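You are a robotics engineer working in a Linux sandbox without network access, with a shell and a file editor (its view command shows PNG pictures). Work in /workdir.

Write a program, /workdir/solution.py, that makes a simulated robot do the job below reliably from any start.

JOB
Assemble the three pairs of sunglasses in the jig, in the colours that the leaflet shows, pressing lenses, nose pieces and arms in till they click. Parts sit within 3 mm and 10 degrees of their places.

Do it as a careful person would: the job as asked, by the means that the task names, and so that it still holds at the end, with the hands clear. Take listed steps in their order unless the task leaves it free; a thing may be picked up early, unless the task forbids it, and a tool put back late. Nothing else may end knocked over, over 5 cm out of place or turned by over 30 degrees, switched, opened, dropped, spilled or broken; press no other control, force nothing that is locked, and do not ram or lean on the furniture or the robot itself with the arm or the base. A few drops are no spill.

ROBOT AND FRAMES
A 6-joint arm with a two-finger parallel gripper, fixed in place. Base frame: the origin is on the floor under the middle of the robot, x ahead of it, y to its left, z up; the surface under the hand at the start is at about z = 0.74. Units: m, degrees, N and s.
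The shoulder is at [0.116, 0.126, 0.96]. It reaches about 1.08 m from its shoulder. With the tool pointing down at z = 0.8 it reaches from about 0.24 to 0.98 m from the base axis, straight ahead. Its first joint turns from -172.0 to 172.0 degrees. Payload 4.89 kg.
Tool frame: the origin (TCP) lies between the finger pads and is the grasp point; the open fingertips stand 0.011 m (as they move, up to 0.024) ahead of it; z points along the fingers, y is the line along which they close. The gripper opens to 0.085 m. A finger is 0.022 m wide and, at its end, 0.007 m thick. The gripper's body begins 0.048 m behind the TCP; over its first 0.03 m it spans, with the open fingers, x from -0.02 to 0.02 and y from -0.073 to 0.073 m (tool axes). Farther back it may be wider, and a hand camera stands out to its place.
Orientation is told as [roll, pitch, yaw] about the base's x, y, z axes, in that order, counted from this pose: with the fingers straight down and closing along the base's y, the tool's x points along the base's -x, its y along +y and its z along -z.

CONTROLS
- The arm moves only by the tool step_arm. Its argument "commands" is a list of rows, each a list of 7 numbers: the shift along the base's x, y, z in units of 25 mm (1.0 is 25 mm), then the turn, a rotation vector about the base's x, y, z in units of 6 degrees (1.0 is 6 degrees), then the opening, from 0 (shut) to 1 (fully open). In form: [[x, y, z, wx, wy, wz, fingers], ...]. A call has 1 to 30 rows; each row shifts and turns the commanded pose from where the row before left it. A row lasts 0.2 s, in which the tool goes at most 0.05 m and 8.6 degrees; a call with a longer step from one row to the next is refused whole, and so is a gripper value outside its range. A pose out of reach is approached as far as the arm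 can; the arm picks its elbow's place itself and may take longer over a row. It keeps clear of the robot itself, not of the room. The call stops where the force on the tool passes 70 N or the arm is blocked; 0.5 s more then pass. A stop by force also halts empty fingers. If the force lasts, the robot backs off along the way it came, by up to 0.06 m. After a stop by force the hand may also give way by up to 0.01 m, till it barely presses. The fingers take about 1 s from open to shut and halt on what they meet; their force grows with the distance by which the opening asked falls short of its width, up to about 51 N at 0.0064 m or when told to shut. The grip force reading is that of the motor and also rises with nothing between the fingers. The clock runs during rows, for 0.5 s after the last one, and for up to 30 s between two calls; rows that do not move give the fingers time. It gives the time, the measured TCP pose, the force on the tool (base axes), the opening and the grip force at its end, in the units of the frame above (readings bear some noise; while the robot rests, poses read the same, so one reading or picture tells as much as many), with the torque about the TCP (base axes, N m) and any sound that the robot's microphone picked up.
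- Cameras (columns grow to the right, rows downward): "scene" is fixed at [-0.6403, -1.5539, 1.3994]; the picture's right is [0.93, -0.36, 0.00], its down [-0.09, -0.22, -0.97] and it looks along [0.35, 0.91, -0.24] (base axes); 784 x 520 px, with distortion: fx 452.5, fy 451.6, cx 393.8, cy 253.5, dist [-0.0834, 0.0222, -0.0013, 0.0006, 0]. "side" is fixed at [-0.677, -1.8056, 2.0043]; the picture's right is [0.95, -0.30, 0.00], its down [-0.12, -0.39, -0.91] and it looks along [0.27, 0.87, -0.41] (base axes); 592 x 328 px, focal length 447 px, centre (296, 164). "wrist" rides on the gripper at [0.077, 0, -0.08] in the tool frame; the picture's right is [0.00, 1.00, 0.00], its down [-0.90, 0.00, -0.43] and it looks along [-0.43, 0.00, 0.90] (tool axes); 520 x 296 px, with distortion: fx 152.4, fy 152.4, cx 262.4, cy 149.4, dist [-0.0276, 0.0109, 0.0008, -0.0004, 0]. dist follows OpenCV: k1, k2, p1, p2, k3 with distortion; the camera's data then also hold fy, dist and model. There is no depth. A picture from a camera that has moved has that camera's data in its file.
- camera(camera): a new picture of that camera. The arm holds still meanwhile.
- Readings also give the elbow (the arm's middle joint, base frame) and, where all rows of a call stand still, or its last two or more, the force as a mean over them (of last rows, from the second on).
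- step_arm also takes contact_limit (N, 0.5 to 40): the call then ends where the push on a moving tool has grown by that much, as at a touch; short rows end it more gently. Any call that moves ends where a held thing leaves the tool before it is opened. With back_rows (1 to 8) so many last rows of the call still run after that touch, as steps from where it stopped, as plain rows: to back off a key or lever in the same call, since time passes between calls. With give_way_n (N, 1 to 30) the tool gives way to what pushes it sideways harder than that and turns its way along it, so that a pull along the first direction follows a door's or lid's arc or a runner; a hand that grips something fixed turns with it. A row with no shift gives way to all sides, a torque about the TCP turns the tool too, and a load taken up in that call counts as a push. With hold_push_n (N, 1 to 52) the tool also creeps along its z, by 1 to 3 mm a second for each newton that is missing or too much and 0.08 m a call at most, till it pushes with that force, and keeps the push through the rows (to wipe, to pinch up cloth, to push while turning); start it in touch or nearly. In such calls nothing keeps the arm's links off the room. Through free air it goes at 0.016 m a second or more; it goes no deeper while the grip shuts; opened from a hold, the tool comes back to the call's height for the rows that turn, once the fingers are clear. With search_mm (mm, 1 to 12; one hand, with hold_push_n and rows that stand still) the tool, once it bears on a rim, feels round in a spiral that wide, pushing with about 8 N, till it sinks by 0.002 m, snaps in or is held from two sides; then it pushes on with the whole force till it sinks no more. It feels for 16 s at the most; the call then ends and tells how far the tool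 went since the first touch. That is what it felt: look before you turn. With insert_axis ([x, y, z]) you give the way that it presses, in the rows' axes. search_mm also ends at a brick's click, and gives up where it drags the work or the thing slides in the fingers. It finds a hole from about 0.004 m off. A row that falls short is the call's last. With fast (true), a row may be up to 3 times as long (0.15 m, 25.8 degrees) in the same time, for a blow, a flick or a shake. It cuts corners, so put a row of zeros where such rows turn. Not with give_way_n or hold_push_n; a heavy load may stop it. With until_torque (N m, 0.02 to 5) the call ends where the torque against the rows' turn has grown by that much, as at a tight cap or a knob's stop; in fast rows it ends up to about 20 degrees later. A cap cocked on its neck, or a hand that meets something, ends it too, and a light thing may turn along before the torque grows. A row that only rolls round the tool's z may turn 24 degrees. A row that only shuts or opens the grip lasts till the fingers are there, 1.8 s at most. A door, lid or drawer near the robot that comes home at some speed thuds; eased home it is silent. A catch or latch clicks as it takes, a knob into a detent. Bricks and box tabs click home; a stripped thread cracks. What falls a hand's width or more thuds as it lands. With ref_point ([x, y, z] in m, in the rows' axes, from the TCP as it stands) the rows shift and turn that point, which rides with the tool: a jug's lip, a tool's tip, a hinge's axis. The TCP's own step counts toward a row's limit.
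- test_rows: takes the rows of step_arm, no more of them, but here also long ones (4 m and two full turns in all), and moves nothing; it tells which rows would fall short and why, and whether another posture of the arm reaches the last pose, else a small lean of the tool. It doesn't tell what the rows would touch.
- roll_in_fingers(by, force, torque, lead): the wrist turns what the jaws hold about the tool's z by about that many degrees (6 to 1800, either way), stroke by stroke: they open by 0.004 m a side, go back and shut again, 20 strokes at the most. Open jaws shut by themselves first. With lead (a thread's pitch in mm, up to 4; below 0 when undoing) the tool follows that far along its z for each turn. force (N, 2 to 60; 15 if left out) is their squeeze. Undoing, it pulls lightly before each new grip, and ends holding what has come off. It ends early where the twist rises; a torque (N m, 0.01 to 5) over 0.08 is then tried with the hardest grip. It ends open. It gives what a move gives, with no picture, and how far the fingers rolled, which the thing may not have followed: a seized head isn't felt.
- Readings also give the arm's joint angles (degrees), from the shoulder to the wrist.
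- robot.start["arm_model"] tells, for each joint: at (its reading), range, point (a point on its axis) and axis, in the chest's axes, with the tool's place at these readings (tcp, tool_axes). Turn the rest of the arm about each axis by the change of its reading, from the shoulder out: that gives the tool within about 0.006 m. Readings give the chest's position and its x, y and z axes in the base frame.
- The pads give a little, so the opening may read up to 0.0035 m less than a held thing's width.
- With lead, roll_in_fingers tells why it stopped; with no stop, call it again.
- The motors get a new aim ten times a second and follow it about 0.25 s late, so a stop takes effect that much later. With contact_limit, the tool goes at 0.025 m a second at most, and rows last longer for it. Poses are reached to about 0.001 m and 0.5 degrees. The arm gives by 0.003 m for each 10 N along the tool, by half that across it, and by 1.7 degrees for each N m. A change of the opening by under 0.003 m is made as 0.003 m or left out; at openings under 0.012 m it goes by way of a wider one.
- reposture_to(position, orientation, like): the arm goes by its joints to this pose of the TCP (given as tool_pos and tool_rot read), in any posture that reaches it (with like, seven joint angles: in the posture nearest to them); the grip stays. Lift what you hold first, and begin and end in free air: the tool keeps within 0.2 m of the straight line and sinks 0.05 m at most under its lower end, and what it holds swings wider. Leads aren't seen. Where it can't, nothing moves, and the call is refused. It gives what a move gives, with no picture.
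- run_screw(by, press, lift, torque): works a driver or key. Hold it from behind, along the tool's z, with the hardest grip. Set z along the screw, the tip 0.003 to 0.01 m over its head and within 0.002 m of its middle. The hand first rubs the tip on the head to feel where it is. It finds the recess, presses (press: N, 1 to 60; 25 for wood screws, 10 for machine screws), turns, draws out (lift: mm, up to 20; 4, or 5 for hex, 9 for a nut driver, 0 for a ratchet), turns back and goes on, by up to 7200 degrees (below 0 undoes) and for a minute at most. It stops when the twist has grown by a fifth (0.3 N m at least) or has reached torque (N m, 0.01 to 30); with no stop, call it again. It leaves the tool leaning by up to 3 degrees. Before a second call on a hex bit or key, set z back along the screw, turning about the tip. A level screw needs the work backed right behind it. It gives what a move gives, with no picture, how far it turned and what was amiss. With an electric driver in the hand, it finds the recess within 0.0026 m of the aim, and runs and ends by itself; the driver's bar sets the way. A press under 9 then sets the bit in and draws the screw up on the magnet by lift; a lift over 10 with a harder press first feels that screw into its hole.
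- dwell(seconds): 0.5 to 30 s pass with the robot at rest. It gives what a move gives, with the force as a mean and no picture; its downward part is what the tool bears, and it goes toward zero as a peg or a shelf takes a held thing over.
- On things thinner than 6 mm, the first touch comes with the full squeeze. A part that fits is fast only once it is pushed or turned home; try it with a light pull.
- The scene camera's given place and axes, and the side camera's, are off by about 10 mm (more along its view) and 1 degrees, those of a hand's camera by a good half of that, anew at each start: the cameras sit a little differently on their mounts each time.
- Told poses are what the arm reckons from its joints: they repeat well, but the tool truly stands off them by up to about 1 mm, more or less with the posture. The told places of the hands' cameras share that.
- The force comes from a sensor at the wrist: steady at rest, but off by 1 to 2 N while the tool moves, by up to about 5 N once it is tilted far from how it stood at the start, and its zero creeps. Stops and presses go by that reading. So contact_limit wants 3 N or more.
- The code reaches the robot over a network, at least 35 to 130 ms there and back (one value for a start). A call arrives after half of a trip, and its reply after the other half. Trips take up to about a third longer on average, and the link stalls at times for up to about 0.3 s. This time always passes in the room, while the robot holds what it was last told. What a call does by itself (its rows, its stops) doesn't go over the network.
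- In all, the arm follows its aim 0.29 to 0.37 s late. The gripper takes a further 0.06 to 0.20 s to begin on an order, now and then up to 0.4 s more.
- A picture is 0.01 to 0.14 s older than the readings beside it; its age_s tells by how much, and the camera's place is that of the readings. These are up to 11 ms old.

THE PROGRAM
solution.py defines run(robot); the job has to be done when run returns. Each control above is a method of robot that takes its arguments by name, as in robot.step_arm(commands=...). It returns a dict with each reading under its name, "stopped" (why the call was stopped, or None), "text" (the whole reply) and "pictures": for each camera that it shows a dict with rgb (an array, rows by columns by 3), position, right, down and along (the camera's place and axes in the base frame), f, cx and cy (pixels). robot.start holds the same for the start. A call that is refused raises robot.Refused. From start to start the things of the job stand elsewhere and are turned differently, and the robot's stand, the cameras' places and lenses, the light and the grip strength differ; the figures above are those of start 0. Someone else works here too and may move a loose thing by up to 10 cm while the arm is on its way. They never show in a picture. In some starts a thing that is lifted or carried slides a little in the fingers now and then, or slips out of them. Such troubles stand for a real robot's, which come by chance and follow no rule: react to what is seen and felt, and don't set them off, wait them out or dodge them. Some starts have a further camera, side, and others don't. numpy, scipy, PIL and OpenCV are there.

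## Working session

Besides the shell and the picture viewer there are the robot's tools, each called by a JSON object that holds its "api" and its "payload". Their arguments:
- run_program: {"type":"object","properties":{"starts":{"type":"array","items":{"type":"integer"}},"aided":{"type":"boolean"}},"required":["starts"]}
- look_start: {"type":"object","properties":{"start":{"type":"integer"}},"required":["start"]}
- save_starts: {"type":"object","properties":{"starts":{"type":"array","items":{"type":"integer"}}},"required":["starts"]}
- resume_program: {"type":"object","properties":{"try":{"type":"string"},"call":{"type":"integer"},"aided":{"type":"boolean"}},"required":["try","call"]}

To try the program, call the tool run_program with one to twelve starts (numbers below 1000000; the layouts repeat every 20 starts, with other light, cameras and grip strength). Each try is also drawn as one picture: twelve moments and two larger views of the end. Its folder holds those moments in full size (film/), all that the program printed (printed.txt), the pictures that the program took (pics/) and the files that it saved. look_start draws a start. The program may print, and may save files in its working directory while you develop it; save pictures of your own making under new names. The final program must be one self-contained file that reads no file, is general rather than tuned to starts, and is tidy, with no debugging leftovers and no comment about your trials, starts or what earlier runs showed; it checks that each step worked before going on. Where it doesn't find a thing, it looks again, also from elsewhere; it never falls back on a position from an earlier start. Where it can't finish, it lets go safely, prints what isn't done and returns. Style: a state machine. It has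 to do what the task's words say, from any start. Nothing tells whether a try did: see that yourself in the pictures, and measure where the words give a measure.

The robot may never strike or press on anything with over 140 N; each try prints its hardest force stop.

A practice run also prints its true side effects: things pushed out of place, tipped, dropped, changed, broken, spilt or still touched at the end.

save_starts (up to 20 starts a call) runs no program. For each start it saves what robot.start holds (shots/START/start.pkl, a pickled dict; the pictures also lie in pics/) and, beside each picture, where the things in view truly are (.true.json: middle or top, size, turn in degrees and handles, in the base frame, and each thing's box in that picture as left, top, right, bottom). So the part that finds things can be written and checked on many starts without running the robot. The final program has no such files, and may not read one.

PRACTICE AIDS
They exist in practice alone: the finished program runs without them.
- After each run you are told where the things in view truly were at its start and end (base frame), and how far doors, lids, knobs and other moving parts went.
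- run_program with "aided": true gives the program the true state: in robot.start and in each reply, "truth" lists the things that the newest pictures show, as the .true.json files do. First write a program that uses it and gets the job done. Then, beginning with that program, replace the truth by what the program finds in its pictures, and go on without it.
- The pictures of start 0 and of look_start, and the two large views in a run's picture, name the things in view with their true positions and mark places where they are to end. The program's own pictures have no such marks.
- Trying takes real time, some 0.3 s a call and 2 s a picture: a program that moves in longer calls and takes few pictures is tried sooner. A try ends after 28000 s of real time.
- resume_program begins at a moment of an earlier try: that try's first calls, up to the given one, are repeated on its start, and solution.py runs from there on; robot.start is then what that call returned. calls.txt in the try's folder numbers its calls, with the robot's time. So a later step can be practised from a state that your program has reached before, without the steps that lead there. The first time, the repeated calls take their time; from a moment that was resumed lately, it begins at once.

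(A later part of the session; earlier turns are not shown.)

View /workdir/v/a.png

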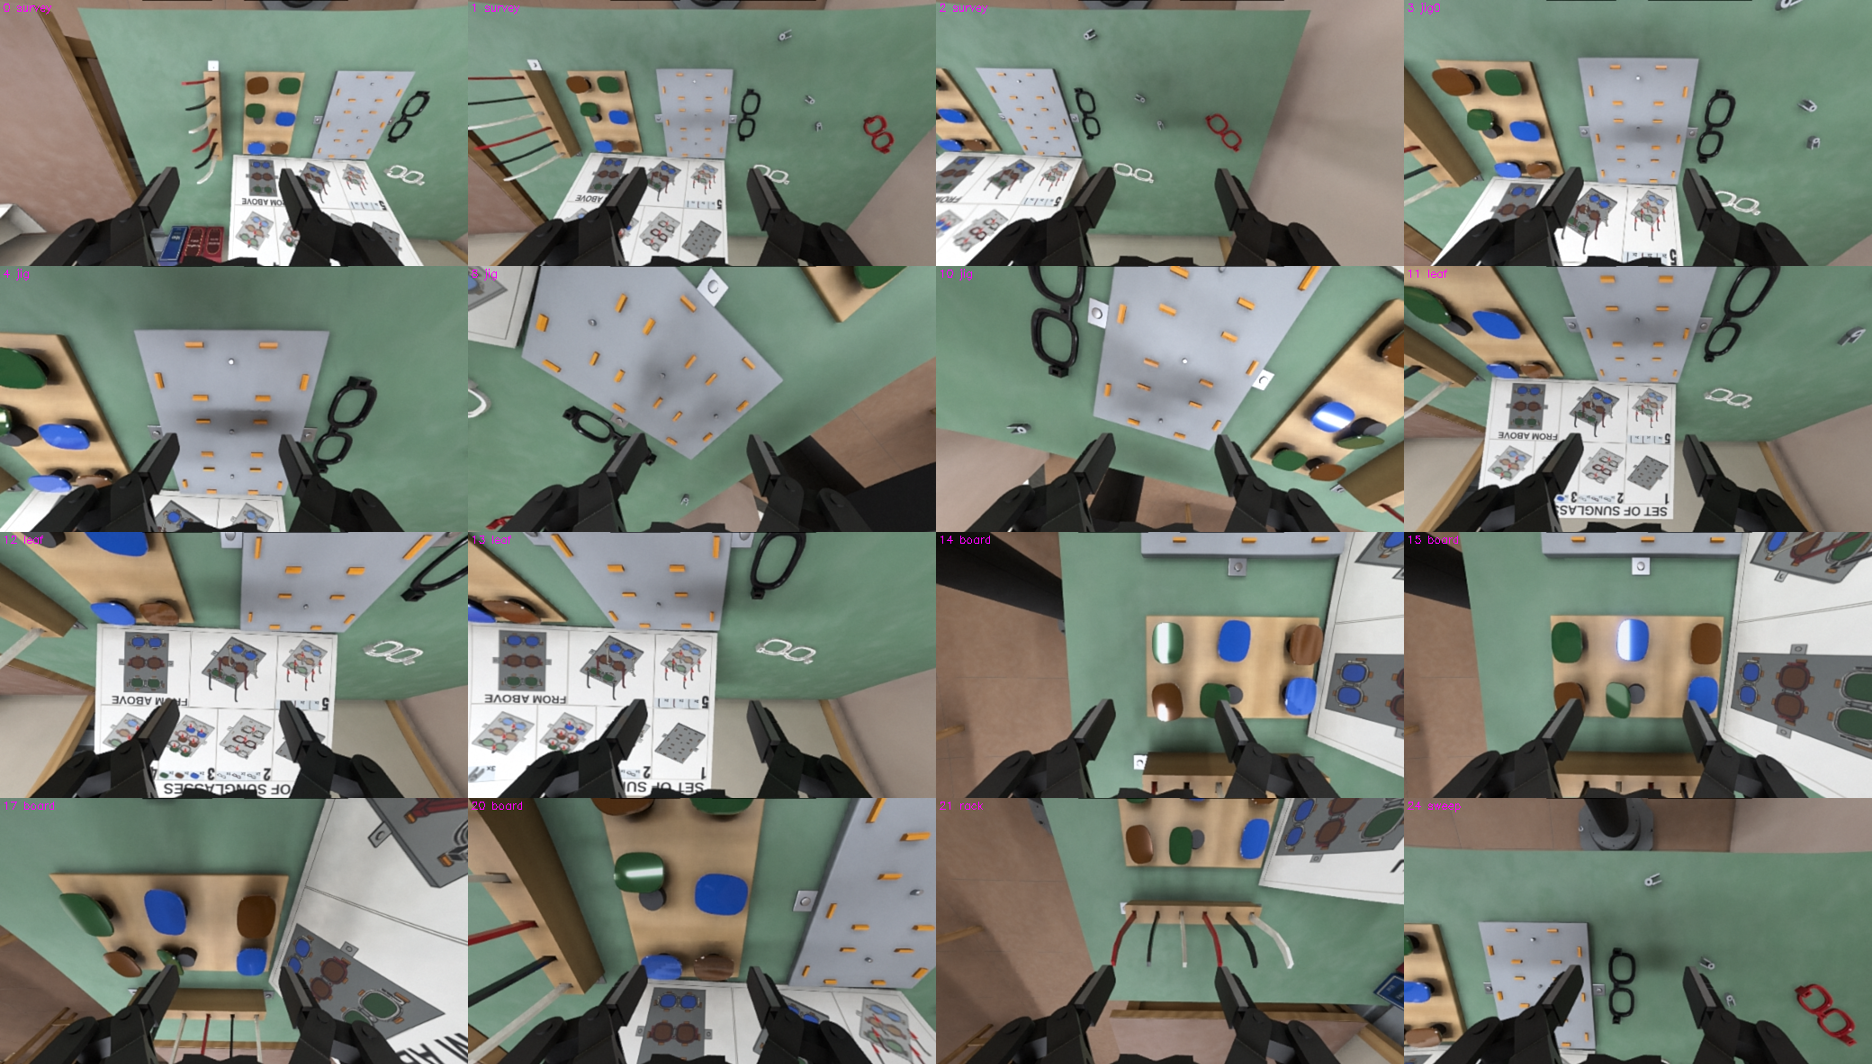

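{"api": "run_program", "payload": {"starts": [0,1,2,3,4,5,6,7,8,9], "aided": true}}

```text
start 0: the program ran to its end; ended at 109 s after 92 calls; force stops 0; side effects: none; picture: runs/012_start0/film.png
truly, at the start (base frame, m): black frame middle [0.517, 0.097, 0.747], turned -91.0 degrees; red frame middle [0.656, 0.114, 0.747], turned 25.0 degrees; white frame middle [0.851, 0.084, 0.747], turned 99.0 degrees; green lens middle [0.647, -0.308, 0.749], turned -90.0 degrees; green lens middle [0.702, -0.392, 0.763], turned -93.0 degrees; brown lens middle [0.616, -0.396, 0.763], turned -97.0 degrees; brown lens middle [0.785, -0.322, 0.763], turned -90.0 degrees; blue lens middle [0.708, -0.315, 0.763], turned -98.0 degrees; blue lens middle [0.789, -0.388, 0.763], turned -88.0 degrees; nose piece middle [0.629, 0.316, 0.745], turned 172.0 degrees; nose piece middle [0.61, 0.367, 0.745], turned -48.0 degrees; nose piece middle [0.862, -0.021, 0.745], turned 60.0 degrees; black arm middle [0.76, -0.511, 0.814], turned 0.0 degrees; black arm middle [0.64, -0.511, 0.814], turned 0.0 degrees; red arm middle [0.6, -0.511, 0.814], turned 0.0 degrees; red arm middle [0.72, -0.511, 0.814], turned 0.0 degrees
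truly, at the end (base frame, m): black frame middle [0.517, 0.097, 0.747], turned -91.0 degrees; red frame middle [0.656, 0.114, 0.747], turned 25.0 degrees; white frame middle [0.851, 0.084, 0.747], turned 99.0 degrees; green lens middle [0.647, -0.308, 0.749], turned -90.0 degrees; green lens middle [0.702, -0.392, 0.763], turned -93.0 degrees; brown lens middle [0.616, -0.396, 0.763], turned -97.0 degrees; brown lens middle [0.785, -0.322, 0.763], turned -90.0 degrees; blue lens middle [0.708, -0.315, 0.763], turned -98.0 degrees; blue lens middle [0.789, -0.388, 0.763], turned -88.0 degrees; nose piece middle [0.629, 0.316, 0.745], turned 172.0 degrees; nose piece middle [0.61, 0.367, 0.745], turned -48.0 degrees; black arm middle [0.76, -0.511, 0.814], turned 0.0 degrees; black arm middle [0.64, -0.511, 0.814], turned 0.0 degrees; red arm middle [0.6, -0.511, 0.814], turned 0.0 degrees; red arm middle [0.72, -0.511, 0.814], turned 0.0 degrees; white arm middle [0.68, -0.511, 0.814], turned 0.0 degrees

start 1: the program ran to its end; ended at 110 s after 91 calls; force stops 0; side effects: none; picture: runs/012_start1/film.png
truly, at the start (base frame, m): black frame middle [0.696, 0.134, 0.747], turned -93.0 degrees; red frame middle [0.588, 0.257, 0.747], turned 52.0 degrees; white frame middle [0.924, 0.1, 0.747], turned 21.0 degrees; green lens middle [0.665, -0.273, 0.763], turned -90.0 degrees; green lens middle [0.75, -0.338, 0.763], turned -90.0 degrees; brown lens middle [0.658, -0.349, 0.763], turned -89.0 degrees; brown lens middle [0.83, -0.26, 0.762], turned -91.0 degrees; blue lens middle [0.75, -0.273, 0.763], turned -90.0 degrees; blue lens middle [0.835, -0.344, 0.763], turned -96.0 degrees; nose piece middle [0.78, 0.107, 0.745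], turned -4.0 degrees; nose piece middle [0.577, 0.113, 0.745], turned 56.0 degrees; nose piece middle [0.794, 0.272, 0.745], turned 122.0 degrees; black arm middle [0.81, -0.461, 0.814], turned 0.0 degrees; black arm middle [0.69, -0.461, 0.814], turned 0.0 degrees; red arm middle [0.65, -0.461, 0.814], turned 0.0 degrees; red arm middle [0.77, -0.461, 0.814], turned 0.0 degrees
truly, at the end (base frame, m): black frame middle [0.696, 0.134, 0.747], turned -93.0 degrees; red frame middle [0.588, 0.257, 0.747], turned 52.0 degrees; white frame middle [0.924, 0.1, 0.747], turned 21.0 degrees; green lens middle [0.665, -0.273, 0.763], turned -90.0 degrees; green lens middle [0.75, -0.338, 0.763], turned -90.0 degrees; brown lens middle [0.658, -0.349, 0.763], turned -89.0 degrees; brown lens middle [0.83, -0.26, 0.762], turned -91.0 degrees; blue lens middle [0.75, -0.273, 0.763], turned -90.0 degrees; blue lens middle [0.835, -0.344, 0.763], turned -96.0 degrees; nose piece middle [0.78, 0.107, 0.745], turned -4.0 degrees; nose piece middle [0.577, 0.113, 0.745], turned 56.0 degrees; black arm middle [0.81, -0.461, 0.814], turned 0.0 degrees; black arm middle [0.69, -0.461, 0.814], turned 0.0 degrees; red arm middle [0.65, -0.461, 0.814], turned 0.0 degrees; red arm middle [0.77, -0.461, 0.814], turned 0.0 degrees; white arm middle [0.73, -0.461, 0.814], turned 0.0 degrees

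start 2: the program ran to its end; ended at 113 s after 92 calls; force stops 0; side effects: none; picture: runs/012_start2/film.png
truly, at the start (base frame, m): black frame middle [0.628, 0.308, 0.747], turned 70.0 degrees; red frame middle [0.541, 0.155, 0.747], turned -34.0 degrees; white frame middle [0.984, 0.244, 0.747], turned -95.0 degrees; green lens middle [0.609, -0.26, 0.762], turned -94.0 degrees; green lens middle [0.7, -0.337, 0.763], turned -90.0 degrees; brown lens middle [0.615, -0.327, 0.763], turned -85.0 degrees; brown lens middle [0.783, -0.26, 0.763], turned -86.0 degrees; blue lens middle [0.691, -0.264, 0.763], turned -98.0 degrees; blue lens middle [0.781, -0.34, 0.763], turned -93.0 degrees; nose piece middle [0.549, 0.062, 0.745], turned 158.0 degrees; nose piece middle [0.644, 0.138, 0.745], turned -162.0 degrees; nose piece middle [0.829, 0.073, 0.745], turned 83.0 degrees; black arm middle [0.76, -0.461, 0.814], turned 0.0 degrees; black arm middle [0.64, -0.461, 0.814], turned 0.0 degrees; red arm middle [0.6, -0.461, 0.814], turned 0.0 degrees; red arm middle [0.72, -0.461, 0.814], turned 0.0 degrees
truly, at the end (base frame, m): black frame middle [0.628, 0.308, 0.747], turned 70.0 degrees; red frame middle [0.541, 0.155, 0.747], turned -34.0 degrees; white frame middle [0.984, 0.244, 0.747], turned -95.0 degrees; green lens middle [0.609, -0.26, 0.762], turned -94.0 degrees; green lens middle [0.7, -0.337, 0.763], turned -90.0 degrees; brown lens middle [0.615, -0.327, 0.763], turned -85.0 degrees; brown lens middle [0.783, -0.26, 0.763], turned -86.0 degrees; blue lens middle [0.691, -0.264, 0.763], turned -98.0 degrees; blue lens middle [0.781, -0.34, 0.763], turned -93.0 degrees; nose piece middle [0.549, 0.062, 0.745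], turned 158.0 degrees; nose piece middle [0.644, 0.138, 0.745], turned -162.0 degrees; nose piece middle [0.829, 0.073, 0.745], turned 83.0 degrees; black arm middle [0.76, -0.461, 0.814], turned 0.0 degrees; black arm middle [0.64, -0.461, 0.814], turned 0.0 degrees; red arm middle [0.6, -0.461, 0.814], turned 0.0 degrees; red arm middle [0.72, -0.461, 0.814], turned 0.0 degrees

start 3: the program ran to its end; ended at 108 s after 91 calls; force stops 0; side effects: none; picture: runs/012_start3/film.png
truly, at the start (base frame, m): black frame middle [0.442, 0.058, 0.747], turned 83.0 degrees; red frame middle [0.472, 0.329, 0.747], turned -111.0 degrees; white frame middle [0.668, 0.241, 0.747], turned -104.0 degrees; green lens middle [0.517, -0.263, 0.763], turned -93.0 degrees; green lens middle [0.626, -0.346, 0.757], turned -85.0 degrees; brown lens middle [0.52, -0.342, 0.763], turned -79.0 degrees; blue lens middle [0.603, -0.269, 0.763], turned -82.0 degrees; blue lens middle [0.685, -0.338, 0.763], turned -90.0 degrees; nose piece middle [0.541, 0.162, 0.745], turned -157.0 degrees; nose piece middle [0.599, 0.08, 0.745], turned 55.0 degrees; black arm middle [0.66, -0.461, 0.814], turned 0.0 degrees; black arm middle [0.54, -0.461, 0.814], turned 0.0 degrees; red arm middle [0.5, -0.461, 0.814], turned 0.0 degrees; red arm middle [0.62, -0.461, 0.814], turned 0.0 degrees; white arm middle [0.58, -0.461, 0.814], turned 0.0 degrees; white arm middle [0.7, -0.461, 0.814], turned 0.0 degrees
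truly, at the end (base frame, m): black frame middle [0.442, 0.058, 0.747], turned 83.0 degrees; red frame middle [0.472, 0.329, 0.747], turned -111.0 degrees; white frame middle [0.668, 0.241, 0.747], turned -104.0 degrees; green lens middle [0.517, -0.263, 0.763], turned -93.0 degrees; green lens middle [0.626, -0.346, 0.757], turned -85.0 degrees; brown lens middle [0.52, -0.342, 0.763], turned -79.0 degrees; blue lens middle [0.603, -0.269, 0.763], turned -82.0 degrees; blue lens middle [0.685, -0.338, 0.763], turned -90.0 degrees; nose piece middle [0.73, 0.044, 0.745], turned -27.0 degrees; nose piece middle [0.541, 0.162, 0.745], turned -157.0 degrees; nose piece middle [0.599, 0.08, 0.745], turned 55.0 degrees; black arm middle [0.66, -0.461, 0.814], turned 0.0 degrees; black arm middle [0.54, -0.461, 0.814], turned 0.0 degrees; red arm middle [0.5, -0.461, 0.814], turned 0.0 degrees; red arm middle [0.62, -0.461, 0.814], turned 0.0 degrees; white arm middle [0.58, -0.461, 0.814], turned 0.0 degrees

start 4: the program ran to its end; ended at 108 s after 92 calls; force stops 0; side effects: none; picture: runs/012_start4/film.png
truly, at the start (base frame, m): black frame middle [0.597, 0.203, 0.747], turned -89.0 degrees; red frame middle [0.503, 0.426, 0.747], turned -90.0 degrees; white frame middle [0.677, 0.093, 0.747], turned -87.0 degrees; green lens middle [0.544, -0.268, 0.756], turned -95.0 degrees; green lens middle [0.6, -0.337, 0.763], turned -90.0 degrees; brown lens middle [0.512, -0.337, 0.763], turned -83.0 degrees; brown lens middle [0.69, -0.265, 0.763], turned -92.0 degrees; blue lens middle [0.603, -0.264, 0.763], turned -83.0 degrees; blue lens middle [0.69, -0.344, 0.763], turned -86.0 degrees; nose piece middle [0.411, -0.047,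 0.745], turned -59.0 degrees; nose piece middle [0.412, 0.282, 0.745], turned -100.0 degrees; nose piece middle [0.493, 0.228, 0.745], turned 33.0 degrees; black arm middle [0.66, -0.461, 0.814], turned 0.0 degrees; black arm middle [0.54, -0.461, 0.814], turned 0.0 degrees; red arm middle [0.5, -0.461, 0.814], turned 0.0 degrees; red arm middle [0.62, -0.461, 0.814], turned 0.0 degrees
truly, at the end (base frame, m): black frame middle [0.597, 0.203, 0.747], turned -89.0 degrees; red frame middle [0.503, 0.426, 0.747], turned -90.0 degrees; white frame middle [0.677, 0.093, 0.747], turned -87.0 degrees; green lens middle [0.544, -0.268, 0.756], turned -95.0 degrees; green lens middle [0.6, -0.337, 0.763], turned -90.0 degrees; brown lens middle [0.512, -0.337, 0.763], turned -83.0 degrees; brown lens middle [0.69, -0.265, 0.763], turned -92.0 degrees; blue lens middle [0.603, -0.264, 0.763], turned -83.0 degrees; blue lens middle [0.69, -0.344, 0.763], turned -86.0 degrees; nose piece middle [0.493, 0.228, 0.745], turned 33.0 degrees; black arm middle [0.66, -0.461, 0.814], turned 0.0 degrees; black arm middle [0.54, -0.461, 0.814], turned 0.0 degrees; red arm middle [0.5, -0.461, 0.814], turned 0.0 degrees; red arm middle [0.62, -0.461, 0.814], turned 0.0 degrees; white arm middle [0.58, -0.461, 0.814], turned 0.0 degrees; white arm middle [0.7, -0.461, 0.814], turned 0.0 degrees

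start 5: the program ran to its end; ended at 106 s after 92 calls; force stops 0; side effects: none; picture: runs/012_start5/film.png
truly, at the start (base frame, m): black frame middle [0.683, 0.015, 0.747], turned 19.0 degrees; red frame middle [0.518, 0.094, 0.747], turned -84.0 degrees; white frame middle [0.663, 0.339, 0.747], turned -137.0 degrees; green lens middle [0.612, -0.321, 0.763], turned -92.0 degrees; green lens middle [0.705, -0.395, 0.763], turned -86.0 degrees; brown lens middle [0.647, -0.395, 0.749], turned -98.0 degrees; brown lens middle [0.792, -0.311, 0.762], turned -82.0 degrees; blue lens middle [0.696, -0.314, 0.763], turned -87.0 degrees; blue lens middle [0.781, -0.392, 0.763], turned -98.0 degrees; nose piece middle [0.725, 0.183, 0.745], turned -45.0 degrees; nose piece middle [0.714, 0.137, 0.745], turned -130.0 degrees; black arm middle [0.76, -0.511, 0.814], turned 0.0 degrees; black arm middle [0.64, -0.511, 0.814], turned 0.0 degrees; red arm middle [0.6, -0.511, 0.814], turned 0.0 degrees; red arm middle [0.72, -0.511, 0.814], turned 0.0 degrees; white arm middle [0.68, -0.511, 0.814], turned 0.0 degrees
truly, at the end (base frame, m): black frame middle [0.683, 0.015, 0.747], turned 19.0 degrees; red frame middle [0.518, 0.094, 0.747], turned -84.0 degrees; white frame middle [0.663, 0.339, 0.747], turned -137.0 degrees; green lens middle [0.612, -0.321, 0.763], turned -92.0 degrees; green lens middle [0.705, -0.395, 0.763], turned -86.0 degrees; brown lens middle [0.647, -0.395, 0.749], turned -98.0 degrees; brown lens middle [0.792, -0.311, 0.762], turned -82.0 degrees; blue lens middle [0.696, -0.314, 0.763], turned -87.0 degrees; blue lens middle [0.781, -0.392, 0.763], turned -98.0 degrees; nose piece middle [0.725, 0.183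, 0.745], turned -45.0 degrees; nose piece middle [0.714, 0.137, 0.745], turned -130.0 degrees; black arm middle [0.76, -0.511, 0.814], turned 0.0 degrees; black arm middle [0.64, -0.511, 0.814], turned 0.0 degrees; red arm middle [0.6, -0.511, 0.814], turned 0.0 degrees; red arm middle [0.72, -0.511, 0.814], turned 0.0 degrees; white arm middle [0.68, -0.511, 0.814], turned 0.0 degrees

start 6: the program ran to its end; ended at 108 s after 91 calls; force stops 0; side effects: none; picture: runs/012_start6/film.png
truly, at the start (base frame, m): black frame middle [0.655, 0.101, 0.747], turned -124.0 degrees; red frame middle [0.511, 0.16, 0.747], turned 112.0 degrees; white frame middle [0.719, 0.293, 0.747], turned 77.0 degrees; green lens middle [0.543, -0.314, 0.756], turned -85.0 degrees; green lens middle [0.607, -0.399, 0.763], turned -100.0 degrees; brown lens middle [0.515, -0.388, 0.763], turned -90.0 degrees; brown lens middle [0.685, -0.313, 0.763], turned -98.0 degrees; blue lens middle [0.6, -0.323, 0.763], turned -90.0 degrees; blue lens middle [0.686, -0.391, 0.763], turned -87.0 degrees; nose piece middle [0.561, 0.358, 0.745], turned 18.0 degrees; nose piece middle [0.65, 0.263, 0.745], turned -170.0 degrees; nose piece middle [0.581, 0.268, 0.745], turned 55.0 degrees; black arm middle [0.66, -0.511, 0.814], turned 0.0 degrees; black arm middle [0.54, -0.511, 0.814], turned 0.0 degrees; red arm middle [0.5, -0.511, 0.814], turned 0.0 degrees; red arm middle [0.62, -0.511, 0.814], turned 0.0 degrees
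truly, at the end (base frame, m): black frame middle [0.655, 0.101, 0.747], turned -124.0 degrees; red frame middle [0.511, 0.16, 0.747], turned 112.0 degrees; white frame middle [0.719, 0.293, 0.747], turned 77.0 degrees; green lens middle [0.607, -0.399, 0.763], turned -100.0 degrees; brown lens middle [0.515, -0.388, 0.763], turned -90.0 degrees; brown lens middle [0.685, -0.313, 0.763], turned -98.0 degrees; blue lens middle [0.6, -0.323, 0.763], turned -90.0 degrees; blue lens middle [0.686, -0.391, 0.763], turned -87.0 degrees; nose piece middle [0.561, 0.358, 0.745], turned 18.0 degrees; nose piece middle [0.65, 0.263, 0.745], turned -170.0 degrees; nose piece middle [0.581, 0.268, 0.745], turned 55.0 degrees; black arm middle [0.66, -0.511, 0.814], turned 0.0 degrees; black arm middle [0.54, -0.511, 0.814], turned 0.0 degrees; red arm middle [0.5, -0.511, 0.814], turned 0.0 degrees; red arm middle [0.62, -0.511, 0.814], turned 0.0 degrees; white arm middle [0.58, -0.511, 0.814], turned 0.0 degrees

start 7: the program ran to its end; ended at 103 s after 92 calls; force stops 0; side effects: none; picture: runs/012_start7/film.png
truly, at the start (base frame, m): black frame middle [0.877, -0.033, 0.747], turned -101.0 degrees; red frame middle [0.572, 0.501, 0.747], turned -176.0 degrees; white frame middle [0.834, 0.216, 0.747], turned -9.0 degrees; green lens middle [0.596, -0.21, 0.749], turned -92.0 degrees; green lens middle [0.649, -0.293, 0.763], turned -102.0 degrees; brown lens middle [0.572, -0.282, 0.763], turned -106.0 degrees; brown lens middle [0.713, -0.215, 0.758], turned -90.0 degrees; blue lens middle [0.65, -0.223, 0.763], turned -90.0 degrees; blue lens middle [0.735, -0.288, 0.763], turned -90.0 degrees; nose piece middle [0.644, 0.143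, 0.745], turned 55.0 degrees; nose piece middle [0.558, 0.246, 0.745], turned -16.0 degrees; nose piece middle [0.756, 0.32, 0.745], turned 56.0 degrees; black arm middle [0.71, -0.411, 0.814], turned 0.0 degrees; black arm middle [0.59, -0.411, 0.814], turned 0.0 degrees; red arm middle [0.55, -0.411, 0.814], turned 0.0 degrees; red arm middle [0.67, -0.411, 0.814], turned 0.0 degrees
truly, at the end (base frame, m): black frame middle [0.877, -0.033, 0.747], turned -101.0 degrees; red frame middle [0.572, 0.501, 0.747], turned -176.0 degrees; white frame middle [0.834, 0.216, 0.747], turned -9.0 degrees; green lens middle [0.596, -0.21, 0.749], turned -92.0 degrees; green lens middle [0.649, -0.293, 0.763], turned -102.0 degrees; brown lens middle [0.572, -0.282, 0.763], turned -106.0 degrees; brown lens middle [0.713, -0.215, 0.758], turned -90.0 degrees; blue lens middle [0.65, -0.223, 0.763], turned -90.0 degrees; blue lens middle [0.735, -0.288, 0.763], turned -90.0 degrees; nose piece middle [0.644, 0.143, 0.745], turned 55.0 degrees; nose piece middle [0.558, 0.246, 0.745], turned -16.0 degrees; nose piece middle [0.756, 0.32, 0.745], turned 56.0 degrees; black arm middle [0.71, -0.411, 0.814], turned 0.0 degrees; black arm middle [0.59, -0.411, 0.814], turned 0.0 degrees; red arm middle [0.55, -0.411, 0.814], turned 0.0 degrees; red arm middle [0.67, -0.411, 0.814], turned 0.0 degrees

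start 8: the program ran to its end; ended at 111 s after 91 calls; force stops 0; side effects: none; picture: runs/012_start8/film.png
truly, at the start (base frame, m): black frame middle [0.496, 0.307, 0.747], turned 87.0 degrees; red frame middle [0.438, 0.006, 0.747], turned 66.0 degrees; white frame middle [0.739, 0.17, 0.747], turned -171.0 degrees; green lens middle [0.515, -0.223, 0.763], turned -90.0 degrees; green lens middle [0.62, -0.298, 0.758], turned -93.0 degrees; brown lens middle [0.507, -0.299, 0.763], turned -90.0 degrees; brown lens middle [0.685, -0.223, 0.763], turned -90.0 degrees; blue lens middle [0.572, -0.217, 0.757], turned -81.0 degrees; blue lens middle [0.695, -0.297, 0.762], turned -97.0 degrees; nose piece middle [0.755, 0.309, 0.745], turned -171.0 degrees; nose piece middle [0.581, 0.342, 0.745], turned 77.0 degrees; nose piece middle [0.608, 0.165, 0.745], turned -176.0 degrees; black arm middle [0.66, -0.411, 0.814], turned 0.0 degrees; black arm middle [0.54, -0.411, 0.814], turned 0.0 degrees; red arm middle [0.5, -0.411, 0.814], turned 0.0 degrees; red arm middle [0.62, -0.411, 0.814], turned 0.0 degrees
truly, at the end (base frame, m): black frame middle [0.496, 0.307, 0.747], turned 87.0 degrees; red frame middle [0.438, 0.006, 0.747], turned 66.0 degrees; white frame middle [0.739, 0.17, 0.747], turned -171.0 degrees; green lens middle [0.515, -0.223, 0.763], turned -90.0 degrees; green lens middle [0.62, -0.298, 0.758], turned -93.0 degrees; brown lens middle [0.507, -0.299, 0.763], turned -90.0 degrees; brown lens middle [0.685, -0.223, 0.763], turned -90.0 degrees; blue lens middle [0.572, -0.217, 0.757], turned -81.0 degrees; blue lens middle [0.695, -0.297, 0.762], turned -97.0 degrees; nose piece middle [0.755, 0.309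, 0.745], turned -171.0 degrees; nose piece middle [0.581, 0.342, 0.745], turned 77.0 degrees; nose piece middle [0.608, 0.165, 0.745], turned -176.0 degrees; black arm middle [0.66, -0.411, 0.814], turned 0.0 degrees; black arm middle [0.54, -0.411, 0.814], turned 0.0 degrees; red arm middle [0.5, -0.411, 0.814], turned 0.0 degrees; red arm middle [0.62, -0.411, 0.814], turned 0.0 degrees

start 9: the program ran to its end; ended at 115 s after 92 calls; force stops 0; side effects: none; picture: runs/012_start9/film.png
truly, at the start (base frame, m): black frame middle [0.583, -0.102, 0.747], turned -106.0 degrees; red frame middle [0.757, 0.083, 0.747], turned -71.0 degrees; white frame middle [0.704, 0.304, 0.747], turned -169.0 degrees; green lens middle [0.666, -0.314, 0.763], turned -100.0 degrees; green lens middle [0.75, -0.388, 0.763], turned -90.0 degrees; brown lens middle [0.671, -0.392, 0.763], turned -84.0 degrees; brown lens middle [0.835, -0.323, 0.763], turned -90.0 degrees; blue lens middle [0.75, -0.323, 0.763], turned -90.0 degrees; blue lens middle [0.835, -0.388, 0.763], turned -90.0 degrees; black arm middle [0.81, -0.511, 0.814], turned 0.0 degrees; black arm middle [0.69, -0.511, 0.814], turned 0.0 degrees; red arm middle [0.65, -0.511, 0.814], turned 0.0 degrees; red arm middle [0.77, -0.511, 0.814], turned 0.0 degrees; white arm middle [0.73, -0.511, 0.814], turned 0.0 degrees; white arm middle [0.85, -0.511, 0.814], turned 0.0 degrees
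truly, at the end (base frame, m): black frame middle [0.583, -0.102, 0.747], turned -106.0 degrees; red frame middle [0.757, 0.083, 0.747], turned -71.0 degrees; white frame middle [0.704, 0.304, 0.747], turned -169.0 degrees; green lens middle [0.666, -0.314, 0.763], turned -100.0 degrees; green lens middle [0.75, -0.388, 0.763], turned -90.0 degrees; brown lens middle [0.671, -0.392, 0.763], turned -84.0 degrees; brown lens middle [0.835, -0.323, 0.763], turned -90.0 degrees; blue lens middle [0.75, -0.323, 0.763], turned -90.0 degrees; blue lens middle [0.835, -0.388, 0.763], turned -90.0 degrees; nose piece middle [0.662, 0.015, 0.745], turned 64.0 degrees; nose piece middle [0.621, 0.155, 0.745], turned 158.0 degrees; nose piece middle [0.79, 0.242, 0.745], turned -77.0 degrees; black arm middle [0.81, -0.511, 0.814], turned 0.0 degrees; black arm middle [0.69, -0.511, 0.814], turned 0.0 degrees; red arm middle [0.65, -0.511, 0.814], turned 0.0 degrees; red arm middle [0.77, -0.511, 0.814], turned 0.0 degrees
```

{"api": "run_program", "payload": {"starts": [10,11,12,13,14,16,17,18,19], "aided": true}}

```text
start 10: the program ran to its end; ended at 105 s after 92 calls; force stops 0; side effects: none; picture: runs/013_start10/film.png
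truly, at the start (base frame, m): black frame middle [0.77, 0.223, 0.747], turned -179.0 degrees; red frame middle [0.54, 0.039, 0.747], turned -150.0 degrees; white frame middle [0.714, 0.069, 0.747], turned 175.0 degrees; green lens middle [0.557, -0.364, 0.763], turned -84.0 degrees; green lens middle [0.655, -0.442, 0.763], turned -89.0 degrees; brown lens middle [0.595, -0.448, 0.749], turned -98.0 degrees; brown lens middle [0.735, -0.372, 0.763], turned -90.0 degrees; blue lens middle [0.649, -0.374, 0.763], turned -95.0 degrees; blue lens middle [0.735, -0.437, 0.763], turned -90.0 degrees; nose piece middle [0.612, 0.213, 0.745], turned -114.0 degrees; nose piece middle [0.462, 0.211, 0.745], turned -8.0 degrees; nose piece middle [0.515, 0.146, 0.745], turned 45.0 degrees; black arm middle [0.71, -0.561, 0.814], turned 0.0 degrees; black arm middle [0.59, -0.561, 0.814], turned 0.0 degrees; red arm middle [0.55, -0.561, 0.814], turned 0.0 degrees; red arm middle [0.67, -0.561, 0.814], turned 0.0 degrees
truly, at the end (base frame, m): black frame middle [0.77, 0.223, 0.747], turned -179.0 degrees; red frame middle [0.54, 0.039, 0.747], turned -150.0 degrees; white frame middle [0.714, 0.069, 0.747], turned 175.0 degrees; green lens middle [0.557, -0.364, 0.763], turned -84.0 degrees; green lens middle [0.655, -0.442, 0.763], turned -89.0 degrees; brown lens middle [0.595, -0.448, 0.749], turned -98.0 degrees; brown lens middle [0.735, -0.372, 0.763], turned -90.0 degrees; blue lens middle [0.649, -0.374, 0.763], turned -95.0 degrees; blue lens middle [0.735, -0.437, 0.763], turned -90.0 degrees; nose piece middle [0.612, 0.213, 0.745], turned -114.0 degrees; nose piece middle [0.515, 0.146, 0.745], turned 45.0 degrees; black arm middle [0.71, -0.561, 0.814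], turned 0.0 degrees; black arm middle [0.59, -0.561, 0.814], turned 0.0 degrees; red arm middle [0.55, -0.561, 0.814], turned 0.0 degrees; red arm middle [0.67, -0.561, 0.814], turned 0.0 degrees; white arm middle [0.63, -0.561, 0.814], turned 0.0 degrees

start 11: the program ran to its end; ended at 106 s after 92 calls; force stops 0; side effects: none; picture: runs/013_start11/film.png
truly, at the start (base frame, m): black frame middle [0.563, 0.101, 0.747], turned 165.0 degrees; red frame middle [0.552, 0.269, 0.747], turned -53.0 degrees; white frame middle [0.737, -0.027, 0.747], turned -161.0 degrees; green lens middle [0.515, -0.373, 0.763], turned -90.0 degrees; green lens middle [0.6, -0.437, 0.763], turned -90.0 degrees; brown lens middle [0.511, -0.444, 0.763], turned -93.0 degrees; brown lens middle [0.68, -0.362, 0.763], turned -84.0 degrees; blue lens middle [0.619, -0.361, 0.758], turned -85.0 degrees; blue lens middle [0.678, -0.445, 0.763], turned -91.0 degrees; nose piece middle [0.492, 0.021, 0.745], turned 149.0 degrees; nose piece middle [0.422, -0.099, 0.745], turned 65.0 degrees; black arm middle [0.66, -0.561, 0.814], turned 0.0 degrees; black arm middle [0.54, -0.561, 0.814], turned 0.0 degrees; red arm middle [0.5, -0.561, 0.814], turned 0.0 degrees; red arm middle [0.62, -0.561, 0.814], turned 0.0 degrees; white arm middle [0.58, -0.561, 0.814], turned 0.0 degrees
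truly, at the end (base frame, m): black frame middle [0.563, 0.101, 0.747], turned 165.0 degrees; red frame middle [0.552, 0.269, 0.747], turned -53.0 degrees; white frame middle [0.737, -0.027, 0.747], turned -161.0 degrees; green lens middle [0.515, -0.373, 0.763], turned -90.0 degrees; green lens middle [0.6, -0.437, 0.763], turned -90.0 degrees; brown lens middle [0.511, -0.444, 0.763], turned -93.0 degrees; brown lens middle [0.68, -0.362, 0.763], turned -84.0 degrees; blue lens middle [0.678, -0.445, 0.763], turned -91.0 degrees; nose piece middle [0.492, 0.021, 0.745], turned 149.0 degrees; nose piece middle [0.857, 0.045, 0.745], turned -52.0 degrees; black arm middle [0.66, -0.561, 0.814], turned 0.0 degrees; black arm middle [0.54, -0.561, 0.814], turned 0.0 degrees; red arm middle [0.5, -0.561, 0.814], turned 0.0 degrees; red arm middle [0.62, -0.561, 0.814], turned 0.0 degrees; white arm middle [0.58, -0.561, 0.814], turned 0.0 degrees; white arm middle [0.7, -0.561, 0.814], turned 0.0 degrees

start 12: the program ran to its end; ended at 105 s after 92 calls; force stops 0; side effects: none; picture: runs/013_start12/film.png
truly, at the start (base frame, m): black frame middle [0.744, 0.279, 0.747], turned 94.0 degrees; red frame middle [0.613, 0.208, 0.747], turned -54.0 degrees; white frame middle [0.905, 0.173, 0.747], turned -161.0 degrees; green lens middle [0.61, -0.317, 0.763], turned -93.0 degrees; green lens middle [0.7, -0.387, 0.763], turned -90.0 degrees; brown lens middle [0.617, -0.394, 0.763], turned -94.0 degrees; brown lens middle [0.785, -0.322, 0.763], turned -90.0 degrees; blue lens middle [0.7, -0.322, 0.763], turned -90.0 degrees; blue lens middle [0.778, -0.399, 0.763], turned -86.0 degrees; nose piece middle [0.619, 0.018, 0.745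], turned -92.0 degrees; nose piece middle [0.86, -0.094, 0.745], turned -88.0 degrees; black arm middle [0.76, -0.511, 0.814], turned 0.0 degrees; black arm middle [0.64, -0.511, 0.814], turned 0.0 degrees; red arm middle [0.6, -0.511, 0.814], turned 0.0 degrees; red arm middle [0.72, -0.511, 0.814], turned 0.0 degrees; white arm middle [0.68, -0.511, 0.814], turned 0.0 degrees
truly, at the end (base frame, m): black frame middle [0.744, 0.279, 0.747], turned 94.0 degrees; red frame middle [0.613, 0.208, 0.747], turned -54.0 degrees; white frame middle [0.905, 0.173, 0.747], turned -161.0 degrees; green lens middle [0.61, -0.317, 0.763], turned -93.0 degrees; green lens middle [0.7, -0.387, 0.763], turned -90.0 degrees; brown lens middle [0.617, -0.394, 0.763], turned -94.0 degrees; brown lens middle [0.785, -0.322, 0.763], turned -90.0 degrees; blue lens middle [0.7, -0.322, 0.763], turned -90.0 degrees; blue lens middle [0.778, -0.399, 0.763], turned -86.0 degrees; nose piece middle [0.619, 0.018, 0.745], turned -92.0 degrees; nose piece middle [0.721, 0.025, 0.745], turned -152.0 degrees; black arm middle [0.76, -0.511, 0.814], turned 0.0 degrees; black arm middle [0.64, -0.511, 0.814], turned 0.0 degrees; red arm middle [0.6, -0.511, 0.814], turned 0.0 degrees; red arm middle [0.72, -0.511, 0.814], turned 0.0 degrees; white arm middle [0.68, -0.511, 0.814], turned 0.0 degrees

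start 13: the program ran to its end; ended at 112 s after 92 calls; force stops 0; side effects: none; picture: runs/013_start13/film.png
truly, at the start (base frame, m): black frame middle [0.559, 0.198, 0.747], turned -172.0 degrees; red frame middle [0.519, -0.016, 0.747], turned 58.0 degrees; white frame middle [0.801, 0.153, 0.747], turned -20.0 degrees; green lens middle [0.565, -0.323, 0.763], turned -90.0 degrees; green lens middle [0.651, -0.394, 0.763], turned -92.0 degrees; brown lens middle [0.555, -0.397, 0.763], turned -87.0 degrees; brown lens middle [0.735, -0.322, 0.763], turned -90.0 degrees; blue lens middle [0.65, -0.322, 0.763], turned -90.0 degrees; blue lens middle [0.734, -0.401, 0.763], turned -90.0 degrees; nose piece middle [0.564, 0.353, 0.745], turned -101.0 degrees; nose piece middle [0.63, 0.293, 0.745], turned 157.0 degrees; black arm middle [0.71, -0.511, 0.814], turned 0.0 degrees; black arm middle [0.59, -0.511, 0.814], turned 0.0 degrees; red arm middle [0.55, -0.511, 0.814], turned 0.0 degrees; red arm middle [0.67, -0.511, 0.814], turned 0.0 degrees; white arm middle [0.63, -0.511, 0.814], turned 0.0 degrees
truly, at the end (base frame, m): black frame middle [0.559, 0.198, 0.747], turned -172.0 degrees; red frame middle [0.519, -0.016, 0.747], turned 58.0 degrees; white frame middle [0.801, 0.153, 0.747], turned -20.0 degrees; green lens middle [0.565, -0.323, 0.763], turned -90.0 degrees; green lens middle [0.651, -0.394, 0.763], turned -92.0 degrees; brown lens middle [0.555, -0.397, 0.763], turned -87.0 degrees; brown lens middle [0.735, -0.322, 0.763], turned -90.0 degrees; blue lens middle [0.65, -0.322, 0.763], turned -90.0 degrees; blue lens middle [0.734, -0.401, 0.763], turned -90.0 degrees; nose piece middle [0.564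, 0.353, 0.745], turned -101.0 degrees; nose piece middle [0.63, 0.293, 0.745], turned 157.0 degrees; black arm middle [0.71, -0.511, 0.814], turned 0.0 degrees; black arm middle [0.59, -0.511, 0.814], turned 0.0 degrees; red arm middle [0.55, -0.511, 0.814], turned 0.0 degrees; red arm middle [0.67, -0.511, 0.814], turned 0.0 degrees; white arm middle [0.63, -0.511, 0.814], turned 0.0 degrees

start 14: the program ran to its end; ended at 106 s after 92 calls; force stops 0; side effects: none; picture: runs/013_start14/film.png
truly, at the start (base frame, m): black frame middle [0.586, 0.478, 0.747], turned -155.0 degrees; red frame middle [0.828, 0.279, 0.747], turned -18.0 degrees; white frame middle [0.593, 0.145, 0.747], turned 76.0 degrees; green lens middle [0.615, -0.223, 0.763], turned -90.0 degrees; green lens middle [0.675, -0.299, 0.757], turned -89.0 degrees; brown lens middle [0.615, -0.288, 0.763], turned -90.0 degrees; brown lens middle [0.778, -0.214, 0.763], turned -87.0 degrees; blue lens middle [0.695, -0.223, 0.763], turned -80.0 degrees; blue lens middle [0.753, -0.297, 0.749], turned -86.0 degrees; nose piece middle [0.543, 0.362, 0.745], turned 107.0 degrees; nose piece middle [0.513, 0.072, 0.745], turned 82.0 degrees; black arm middle [0.76, -0.411, 0.814], turned 0.0 degrees; black arm middle [0.64, -0.411, 0.814], turned 0.0 degrees; red arm middle [0.6, -0.411, 0.814], turned 0.0 degrees; red arm middle [0.72, -0.411, 0.814], turned 0.0 degrees; white arm middle [0.68, -0.411, 0.814], turned 0.0 degrees
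truly, at the end (base frame, m): black frame middle [0.586, 0.478, 0.747], turned -155.0 degrees; red frame middle [0.828, 0.279, 0.747], turned -18.0 degrees; white frame middle [0.593, 0.145, 0.747], turned 76.0 degrees; green lens middle [0.615, -0.223, 0.763], turned -90.0 degrees; green lens middle [0.675, -0.299, 0.757], turned -89.0 degrees; brown lens middle [0.615, -0.288, 0.763], turned -90.0 degrees; brown lens middle [0.778, -0.214, 0.763], turned -87.0 degrees; blue lens middle [0.695, -0.223, 0.763], turned -80.0 degrees; blue lens middle [0.753, -0.297, 0.749], turned -86.0 degrees; nose piece middle [0.853, 0.085, 0.745], turned 29.0 degrees; nose piece middle [0.543, 0.362, 0.745], turned 107.0 degrees; nose piece middle [0.513, 0.072, 0.745], turned 82.0 degrees; black arm middle [0.76, -0.411, 0.814], turned 0.0 degrees; black arm middle [0.64, -0.411, 0.814], turned 0.0 degrees; red arm middle [0.6, -0.411, 0.814], turned 0.0 degrees; red arm middle [0.72, -0.411, 0.814], turned 0.0 degrees

start 16: the program ran to its end; ended at 110 s after 92 calls; force stops 0; side effects: none; picture: runs/013_start16/film.png
truly, at the start (base frame, m): black frame middle [0.71, 0.105, 0.747], turned 92.0 degrees; red frame middle [0.629, 0.104, 0.747], turned -83.0 degrees; white frame middle [0.8, 0.279, 0.747], turned -131.0 degrees; green lens middle [0.615, -0.323, 0.763], turned -90.0 degrees; green lens middle [0.707, -0.395, 0.763], turned -77.0 degrees; brown lens middle [0.619, -0.398, 0.763], turned -90.0 degrees; brown lens middle [0.787, -0.319, 0.763], turned -95.0 degrees; blue lens middle [0.702, -0.312, 0.763], turned -97.0 degrees; blue lens middle [0.785, -0.391, 0.763], turned -94.0 degrees; nose piece middle [0.529, 0.103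, 0.745], turned -63.0 degrees; nose piece middle [0.504, 0.178, 0.745], turned -31.0 degrees; nose piece middle [0.546, -0.1, 0.745], turned -117.0 degrees; black arm middle [0.76, -0.511, 0.814], turned 0.0 degrees; black arm middle [0.64, -0.511, 0.814], turned 0.0 degrees; red arm middle [0.6, -0.511, 0.814], turned 0.0 degrees; red arm middle [0.72, -0.511, 0.814], turned 0.0 degrees
truly, at the end (base frame, m): black frame middle [0.71, 0.105, 0.747], turned 92.0 degrees; red frame middle [0.629, 0.104, 0.747], turned -83.0 degrees; white frame middle [0.8, 0.279, 0.747], turned -131.0 degrees; green lens middle [0.615, -0.323, 0.763], turned -90.0 degrees; green lens middle [0.707, -0.395, 0.763], turned -77.0 degrees; brown lens middle [0.619, -0.398, 0.763], turned -90.0 degrees; brown lens middle [0.787, -0.319, 0.763], turned -95.0 degrees; blue lens middle [0.702, -0.312, 0.763], turned -97.0 degrees; blue lens middle [0.785, -0.391, 0.763], turned -94.0 degrees; nose piece middle [0.529, 0.103, 0.745], turned -63.0 degrees; nose piece middle [0.504, 0.178, 0.745], turned -31.0 degrees; nose piece middle [0.546, -0.1, 0.745], turned -117.0 degrees; black arm middle [0.76, -0.511, 0.814], turned 0.0 degrees; black arm middle [0.64, -0.511, 0.814], turned 0.0 degrees; red arm middle [0.6, -0.511, 0.814], turned 0.0 degrees; red arm middle [0.72, -0.511, 0.814], turned 0.0 degrees

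start 17: the program ran to its end; ended at 106 s after 91 calls; force stops 0; side effects: none; picture: runs/013_start17/film.png
truly, at the start (base frame, m): black frame middle [0.793, 0.077, 0.747], turned -40.0 degrees; red frame middle [0.612, 0.28, 0.747], turned -31.0 degrees; white frame middle [0.872, -0.184, 0.747], turned 77.0 degrees; green lens middle [0.61, -0.365, 0.763], turned -87.0 degrees; green lens middle [0.691, -0.449, 0.762], turned -88.0 degrees; brown lens middle [0.616, -0.436, 0.763], turned -83.0 degrees; brown lens middle [0.787, -0.369, 0.763], turned -90.0 degrees; blue lens middle [0.693, -0.361, 0.763], turned -96.0 degrees; blue lens middle [0.78, -0.447, 0.763], turned -83.0 degrees; nose piece middle [0.637, -0.006, 0.745], turned 75.0 degrees; black arm middle [0.76, -0.561, 0.814], turned 0.0 degrees; black arm middle [0.64, -0.561, 0.814], turned 0.0 degrees; red arm middle [0.6, -0.561, 0.814], turned 0.0 degrees; red arm middle [0.72, -0.561, 0.814], turned 0.0 degrees; white arm middle [0.68, -0.561, 0.814], turned 0.0 degrees; white arm middle [0.8, -0.561, 0.814], turned 0.0 degrees
truly, at the end (base frame, m): black frame middle [0.793, 0.077, 0.747], turned -40.0 degrees; red frame middle [0.612, 0.28, 0.747], turned -31.0 degrees; white frame middle [0.872, -0.184, 0.747], turned 77.0 degrees; green lens middle [0.61, -0.365, 0.763], turned -87.0 degrees; green lens middle [0.691, -0.449, 0.762], turned -88.0 degrees; brown lens middle [0.616, -0.436, 0.763], turned -83.0 degrees; brown lens middle [0.787, -0.369, 0.763], turned -90.0 degrees; blue lens middle [0.693, -0.361, 0.763], turned -96.0 degrees; blue lens middle [0.78, -0.447, 0.763], turned -83.0 degrees; nose piece middle [0.687, 0.038, 0.745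], turned -10.0 degrees; nose piece middle [0.637, -0.006, 0.745], turned 75.0 degrees; nose piece middle [0.662, 0.121, 0.745], turned -21.0 degrees; black arm middle [0.76, -0.561, 0.814], turned 0.0 degrees; black arm middle [0.64, -0.561, 0.814], turned 0.0 degrees; red arm middle [0.6, -0.561, 0.814], turned 0.0 degrees; red arm middle [0.72, -0.561, 0.814], turned 0.0 degrees

start 18: the program ran to its end; ended at 111 s after 92 calls; force stops 0; side effects: none; picture: runs/013_start18/film.png
truly, at the start (base frame, m): black frame middle [0.617, 0.235, 0.747], turned -77.0 degrees; red frame middle [0.474, 0.213, 0.747], turned -34.0 degrees; white frame middle [0.745, 0.114, 0.747], turned -172.0 degrees; green lens middle [0.515, -0.222, 0.763], turned -90.0 degrees; green lens middle [0.6, -0.287, 0.763], turned -90.0 degrees; brown lens middle [0.511, -0.291, 0.763], turned -85.0 degrees; brown lens middle [0.685, -0.222, 0.763], turned -90.0 degrees; blue lens middle [0.574, -0.21, 0.757], turned -97.0 degrees; blue lens middle [0.685, -0.287, 0.763], turned -90.0 degrees; nose piece middle [0.513, 0.402, 0.745], turned 42.0 degrees; nose piece middle [0.469, -0.008, 0.745], turned 4.0 degrees; nose piece middle [0.654, 0.393, 0.745], turned 72.0 degrees; black arm middle [0.66, -0.411, 0.814], turned 0.0 degrees; black arm middle [0.54, -0.411, 0.814], turned 0.0 degrees; red arm middle [0.5, -0.411, 0.814], turned 0.0 degrees; red arm middle [0.62, -0.411, 0.814], turned 0.0 degrees
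truly, at the end (base frame, m): black frame middle [0.617, 0.235, 0.747], turned -77.0 degrees; red frame middle [0.474, 0.213, 0.747], turned -34.0 degrees; white frame middle [0.745, 0.114, 0.747], turned -172.0 degrees; green lens middle [0.515, -0.222, 0.763], turned -90.0 degrees; green lens middle [0.6, -0.287, 0.763], turned -90.0 degrees; brown lens middle [0.511, -0.291, 0.763], turned -85.0 degrees; brown lens middle [0.685, -0.222, 0.763], turned -90.0 degrees; blue lens middle [0.574, -0.21, 0.757], turned -97.0 degrees; blue lens middle [0.685, -0.287, 0.763], turned -90.0 degrees; nose piece middle [0.513, 0.402, 0.745], turned 42.0 degrees; nose piece middle [0.469, -0.008, 0.745], turned 4.0 degrees; nose piece middle [0.654, 0.393, 0.745], turned 72.0 degrees; black arm middle [0.66, -0.411, 0.814], turned 0.0 degrees; black arm middle [0.54, -0.411, 0.814], turned 0.0 degrees; red arm middle [0.5, -0.411, 0.814], turned 0.0 degrees; red arm middle [0.62, -0.411, 0.814], turned 0.0 degrees

start 19: the program ran to its end; ended at 109 s after 91 calls; force stops 0; side effects: none; picture: runs/013_start19/film.png
truly, at the start (base frame, m): black frame middle [0.837, 0.405, 0.747], turned -74.0 degrees; red frame middle [0.622, 0.162, 0.747], turned 6.0 degrees; white frame middle [0.658, 0.09, 0.747], turned 180.0 degrees; green lens middle [0.673, -0.263, 0.763], turned -85.0 degrees; green lens middle [0.741, -0.346, 0.763], turned -81.0 degrees; brown lens middle [0.67, -0.341, 0.763], turned -96.0 degrees; brown lens middle [0.835, -0.273, 0.763], turned -90.0 degrees; blue lens middle [0.746, -0.277, 0.763], turned -85.0 degrees; blue lens middle [0.835, -0.338, 0.763], turned -90.0 degrees; nose piece middle [0.764, 0.246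, 0.745], turned -117.0 degrees; black arm middle [0.81, -0.461, 0.814], turned 0.0 degrees; black arm middle [0.69, -0.461, 0.814], turned 0.0 degrees; red arm middle [0.65, -0.461, 0.814], turned 0.0 degrees; red arm middle [0.77, -0.461, 0.814], turned 0.0 degrees; white arm middle [0.73, -0.461, 0.814], turned 0.0 degrees; white arm middle [0.85, -0.461, 0.814], turned 0.0 degrees
truly, at the end (base frame, m): black frame middle [0.837, 0.405, 0.747], turned -74.0 degrees; red frame middle [0.622, 0.162, 0.747], turned 6.0 degrees; white frame middle [0.658, 0.09, 0.747], turned 180.0 degrees; green lens middle [0.673, -0.263, 0.763], turned -85.0 degrees; green lens middle [0.741, -0.346, 0.763], turned -81.0 degrees; brown lens middle [0.67, -0.341, 0.763], turned -96.0 degrees; brown lens middle [0.835, -0.273, 0.763], turned -90.0 degrees; blue lens middle [0.746, -0.277, 0.763], turned -85.0 degrees; blue lens middle [0.835, -0.338, 0.763], turned -90.0 degrees; nose piece middle [0.764, 0.246, 0.745], turned -117.0 degrees; nose piece middle [0.808, 0.287, 0.745], turned -167.0 degrees; black arm middle [0.81, -0.461, 0.814], turned 0.0 degrees; black arm middle [0.69, -0.461, 0.814], turned 0.0 degrees; red arm middle [0.65, -0.461, 0.814], turned 0.0 degrees; red arm middle [0.77, -0.461, 0.814], turned 0.0 degrees; white arm middle [0.73, -0.461, 0.814], turned 0.0 degrees
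```

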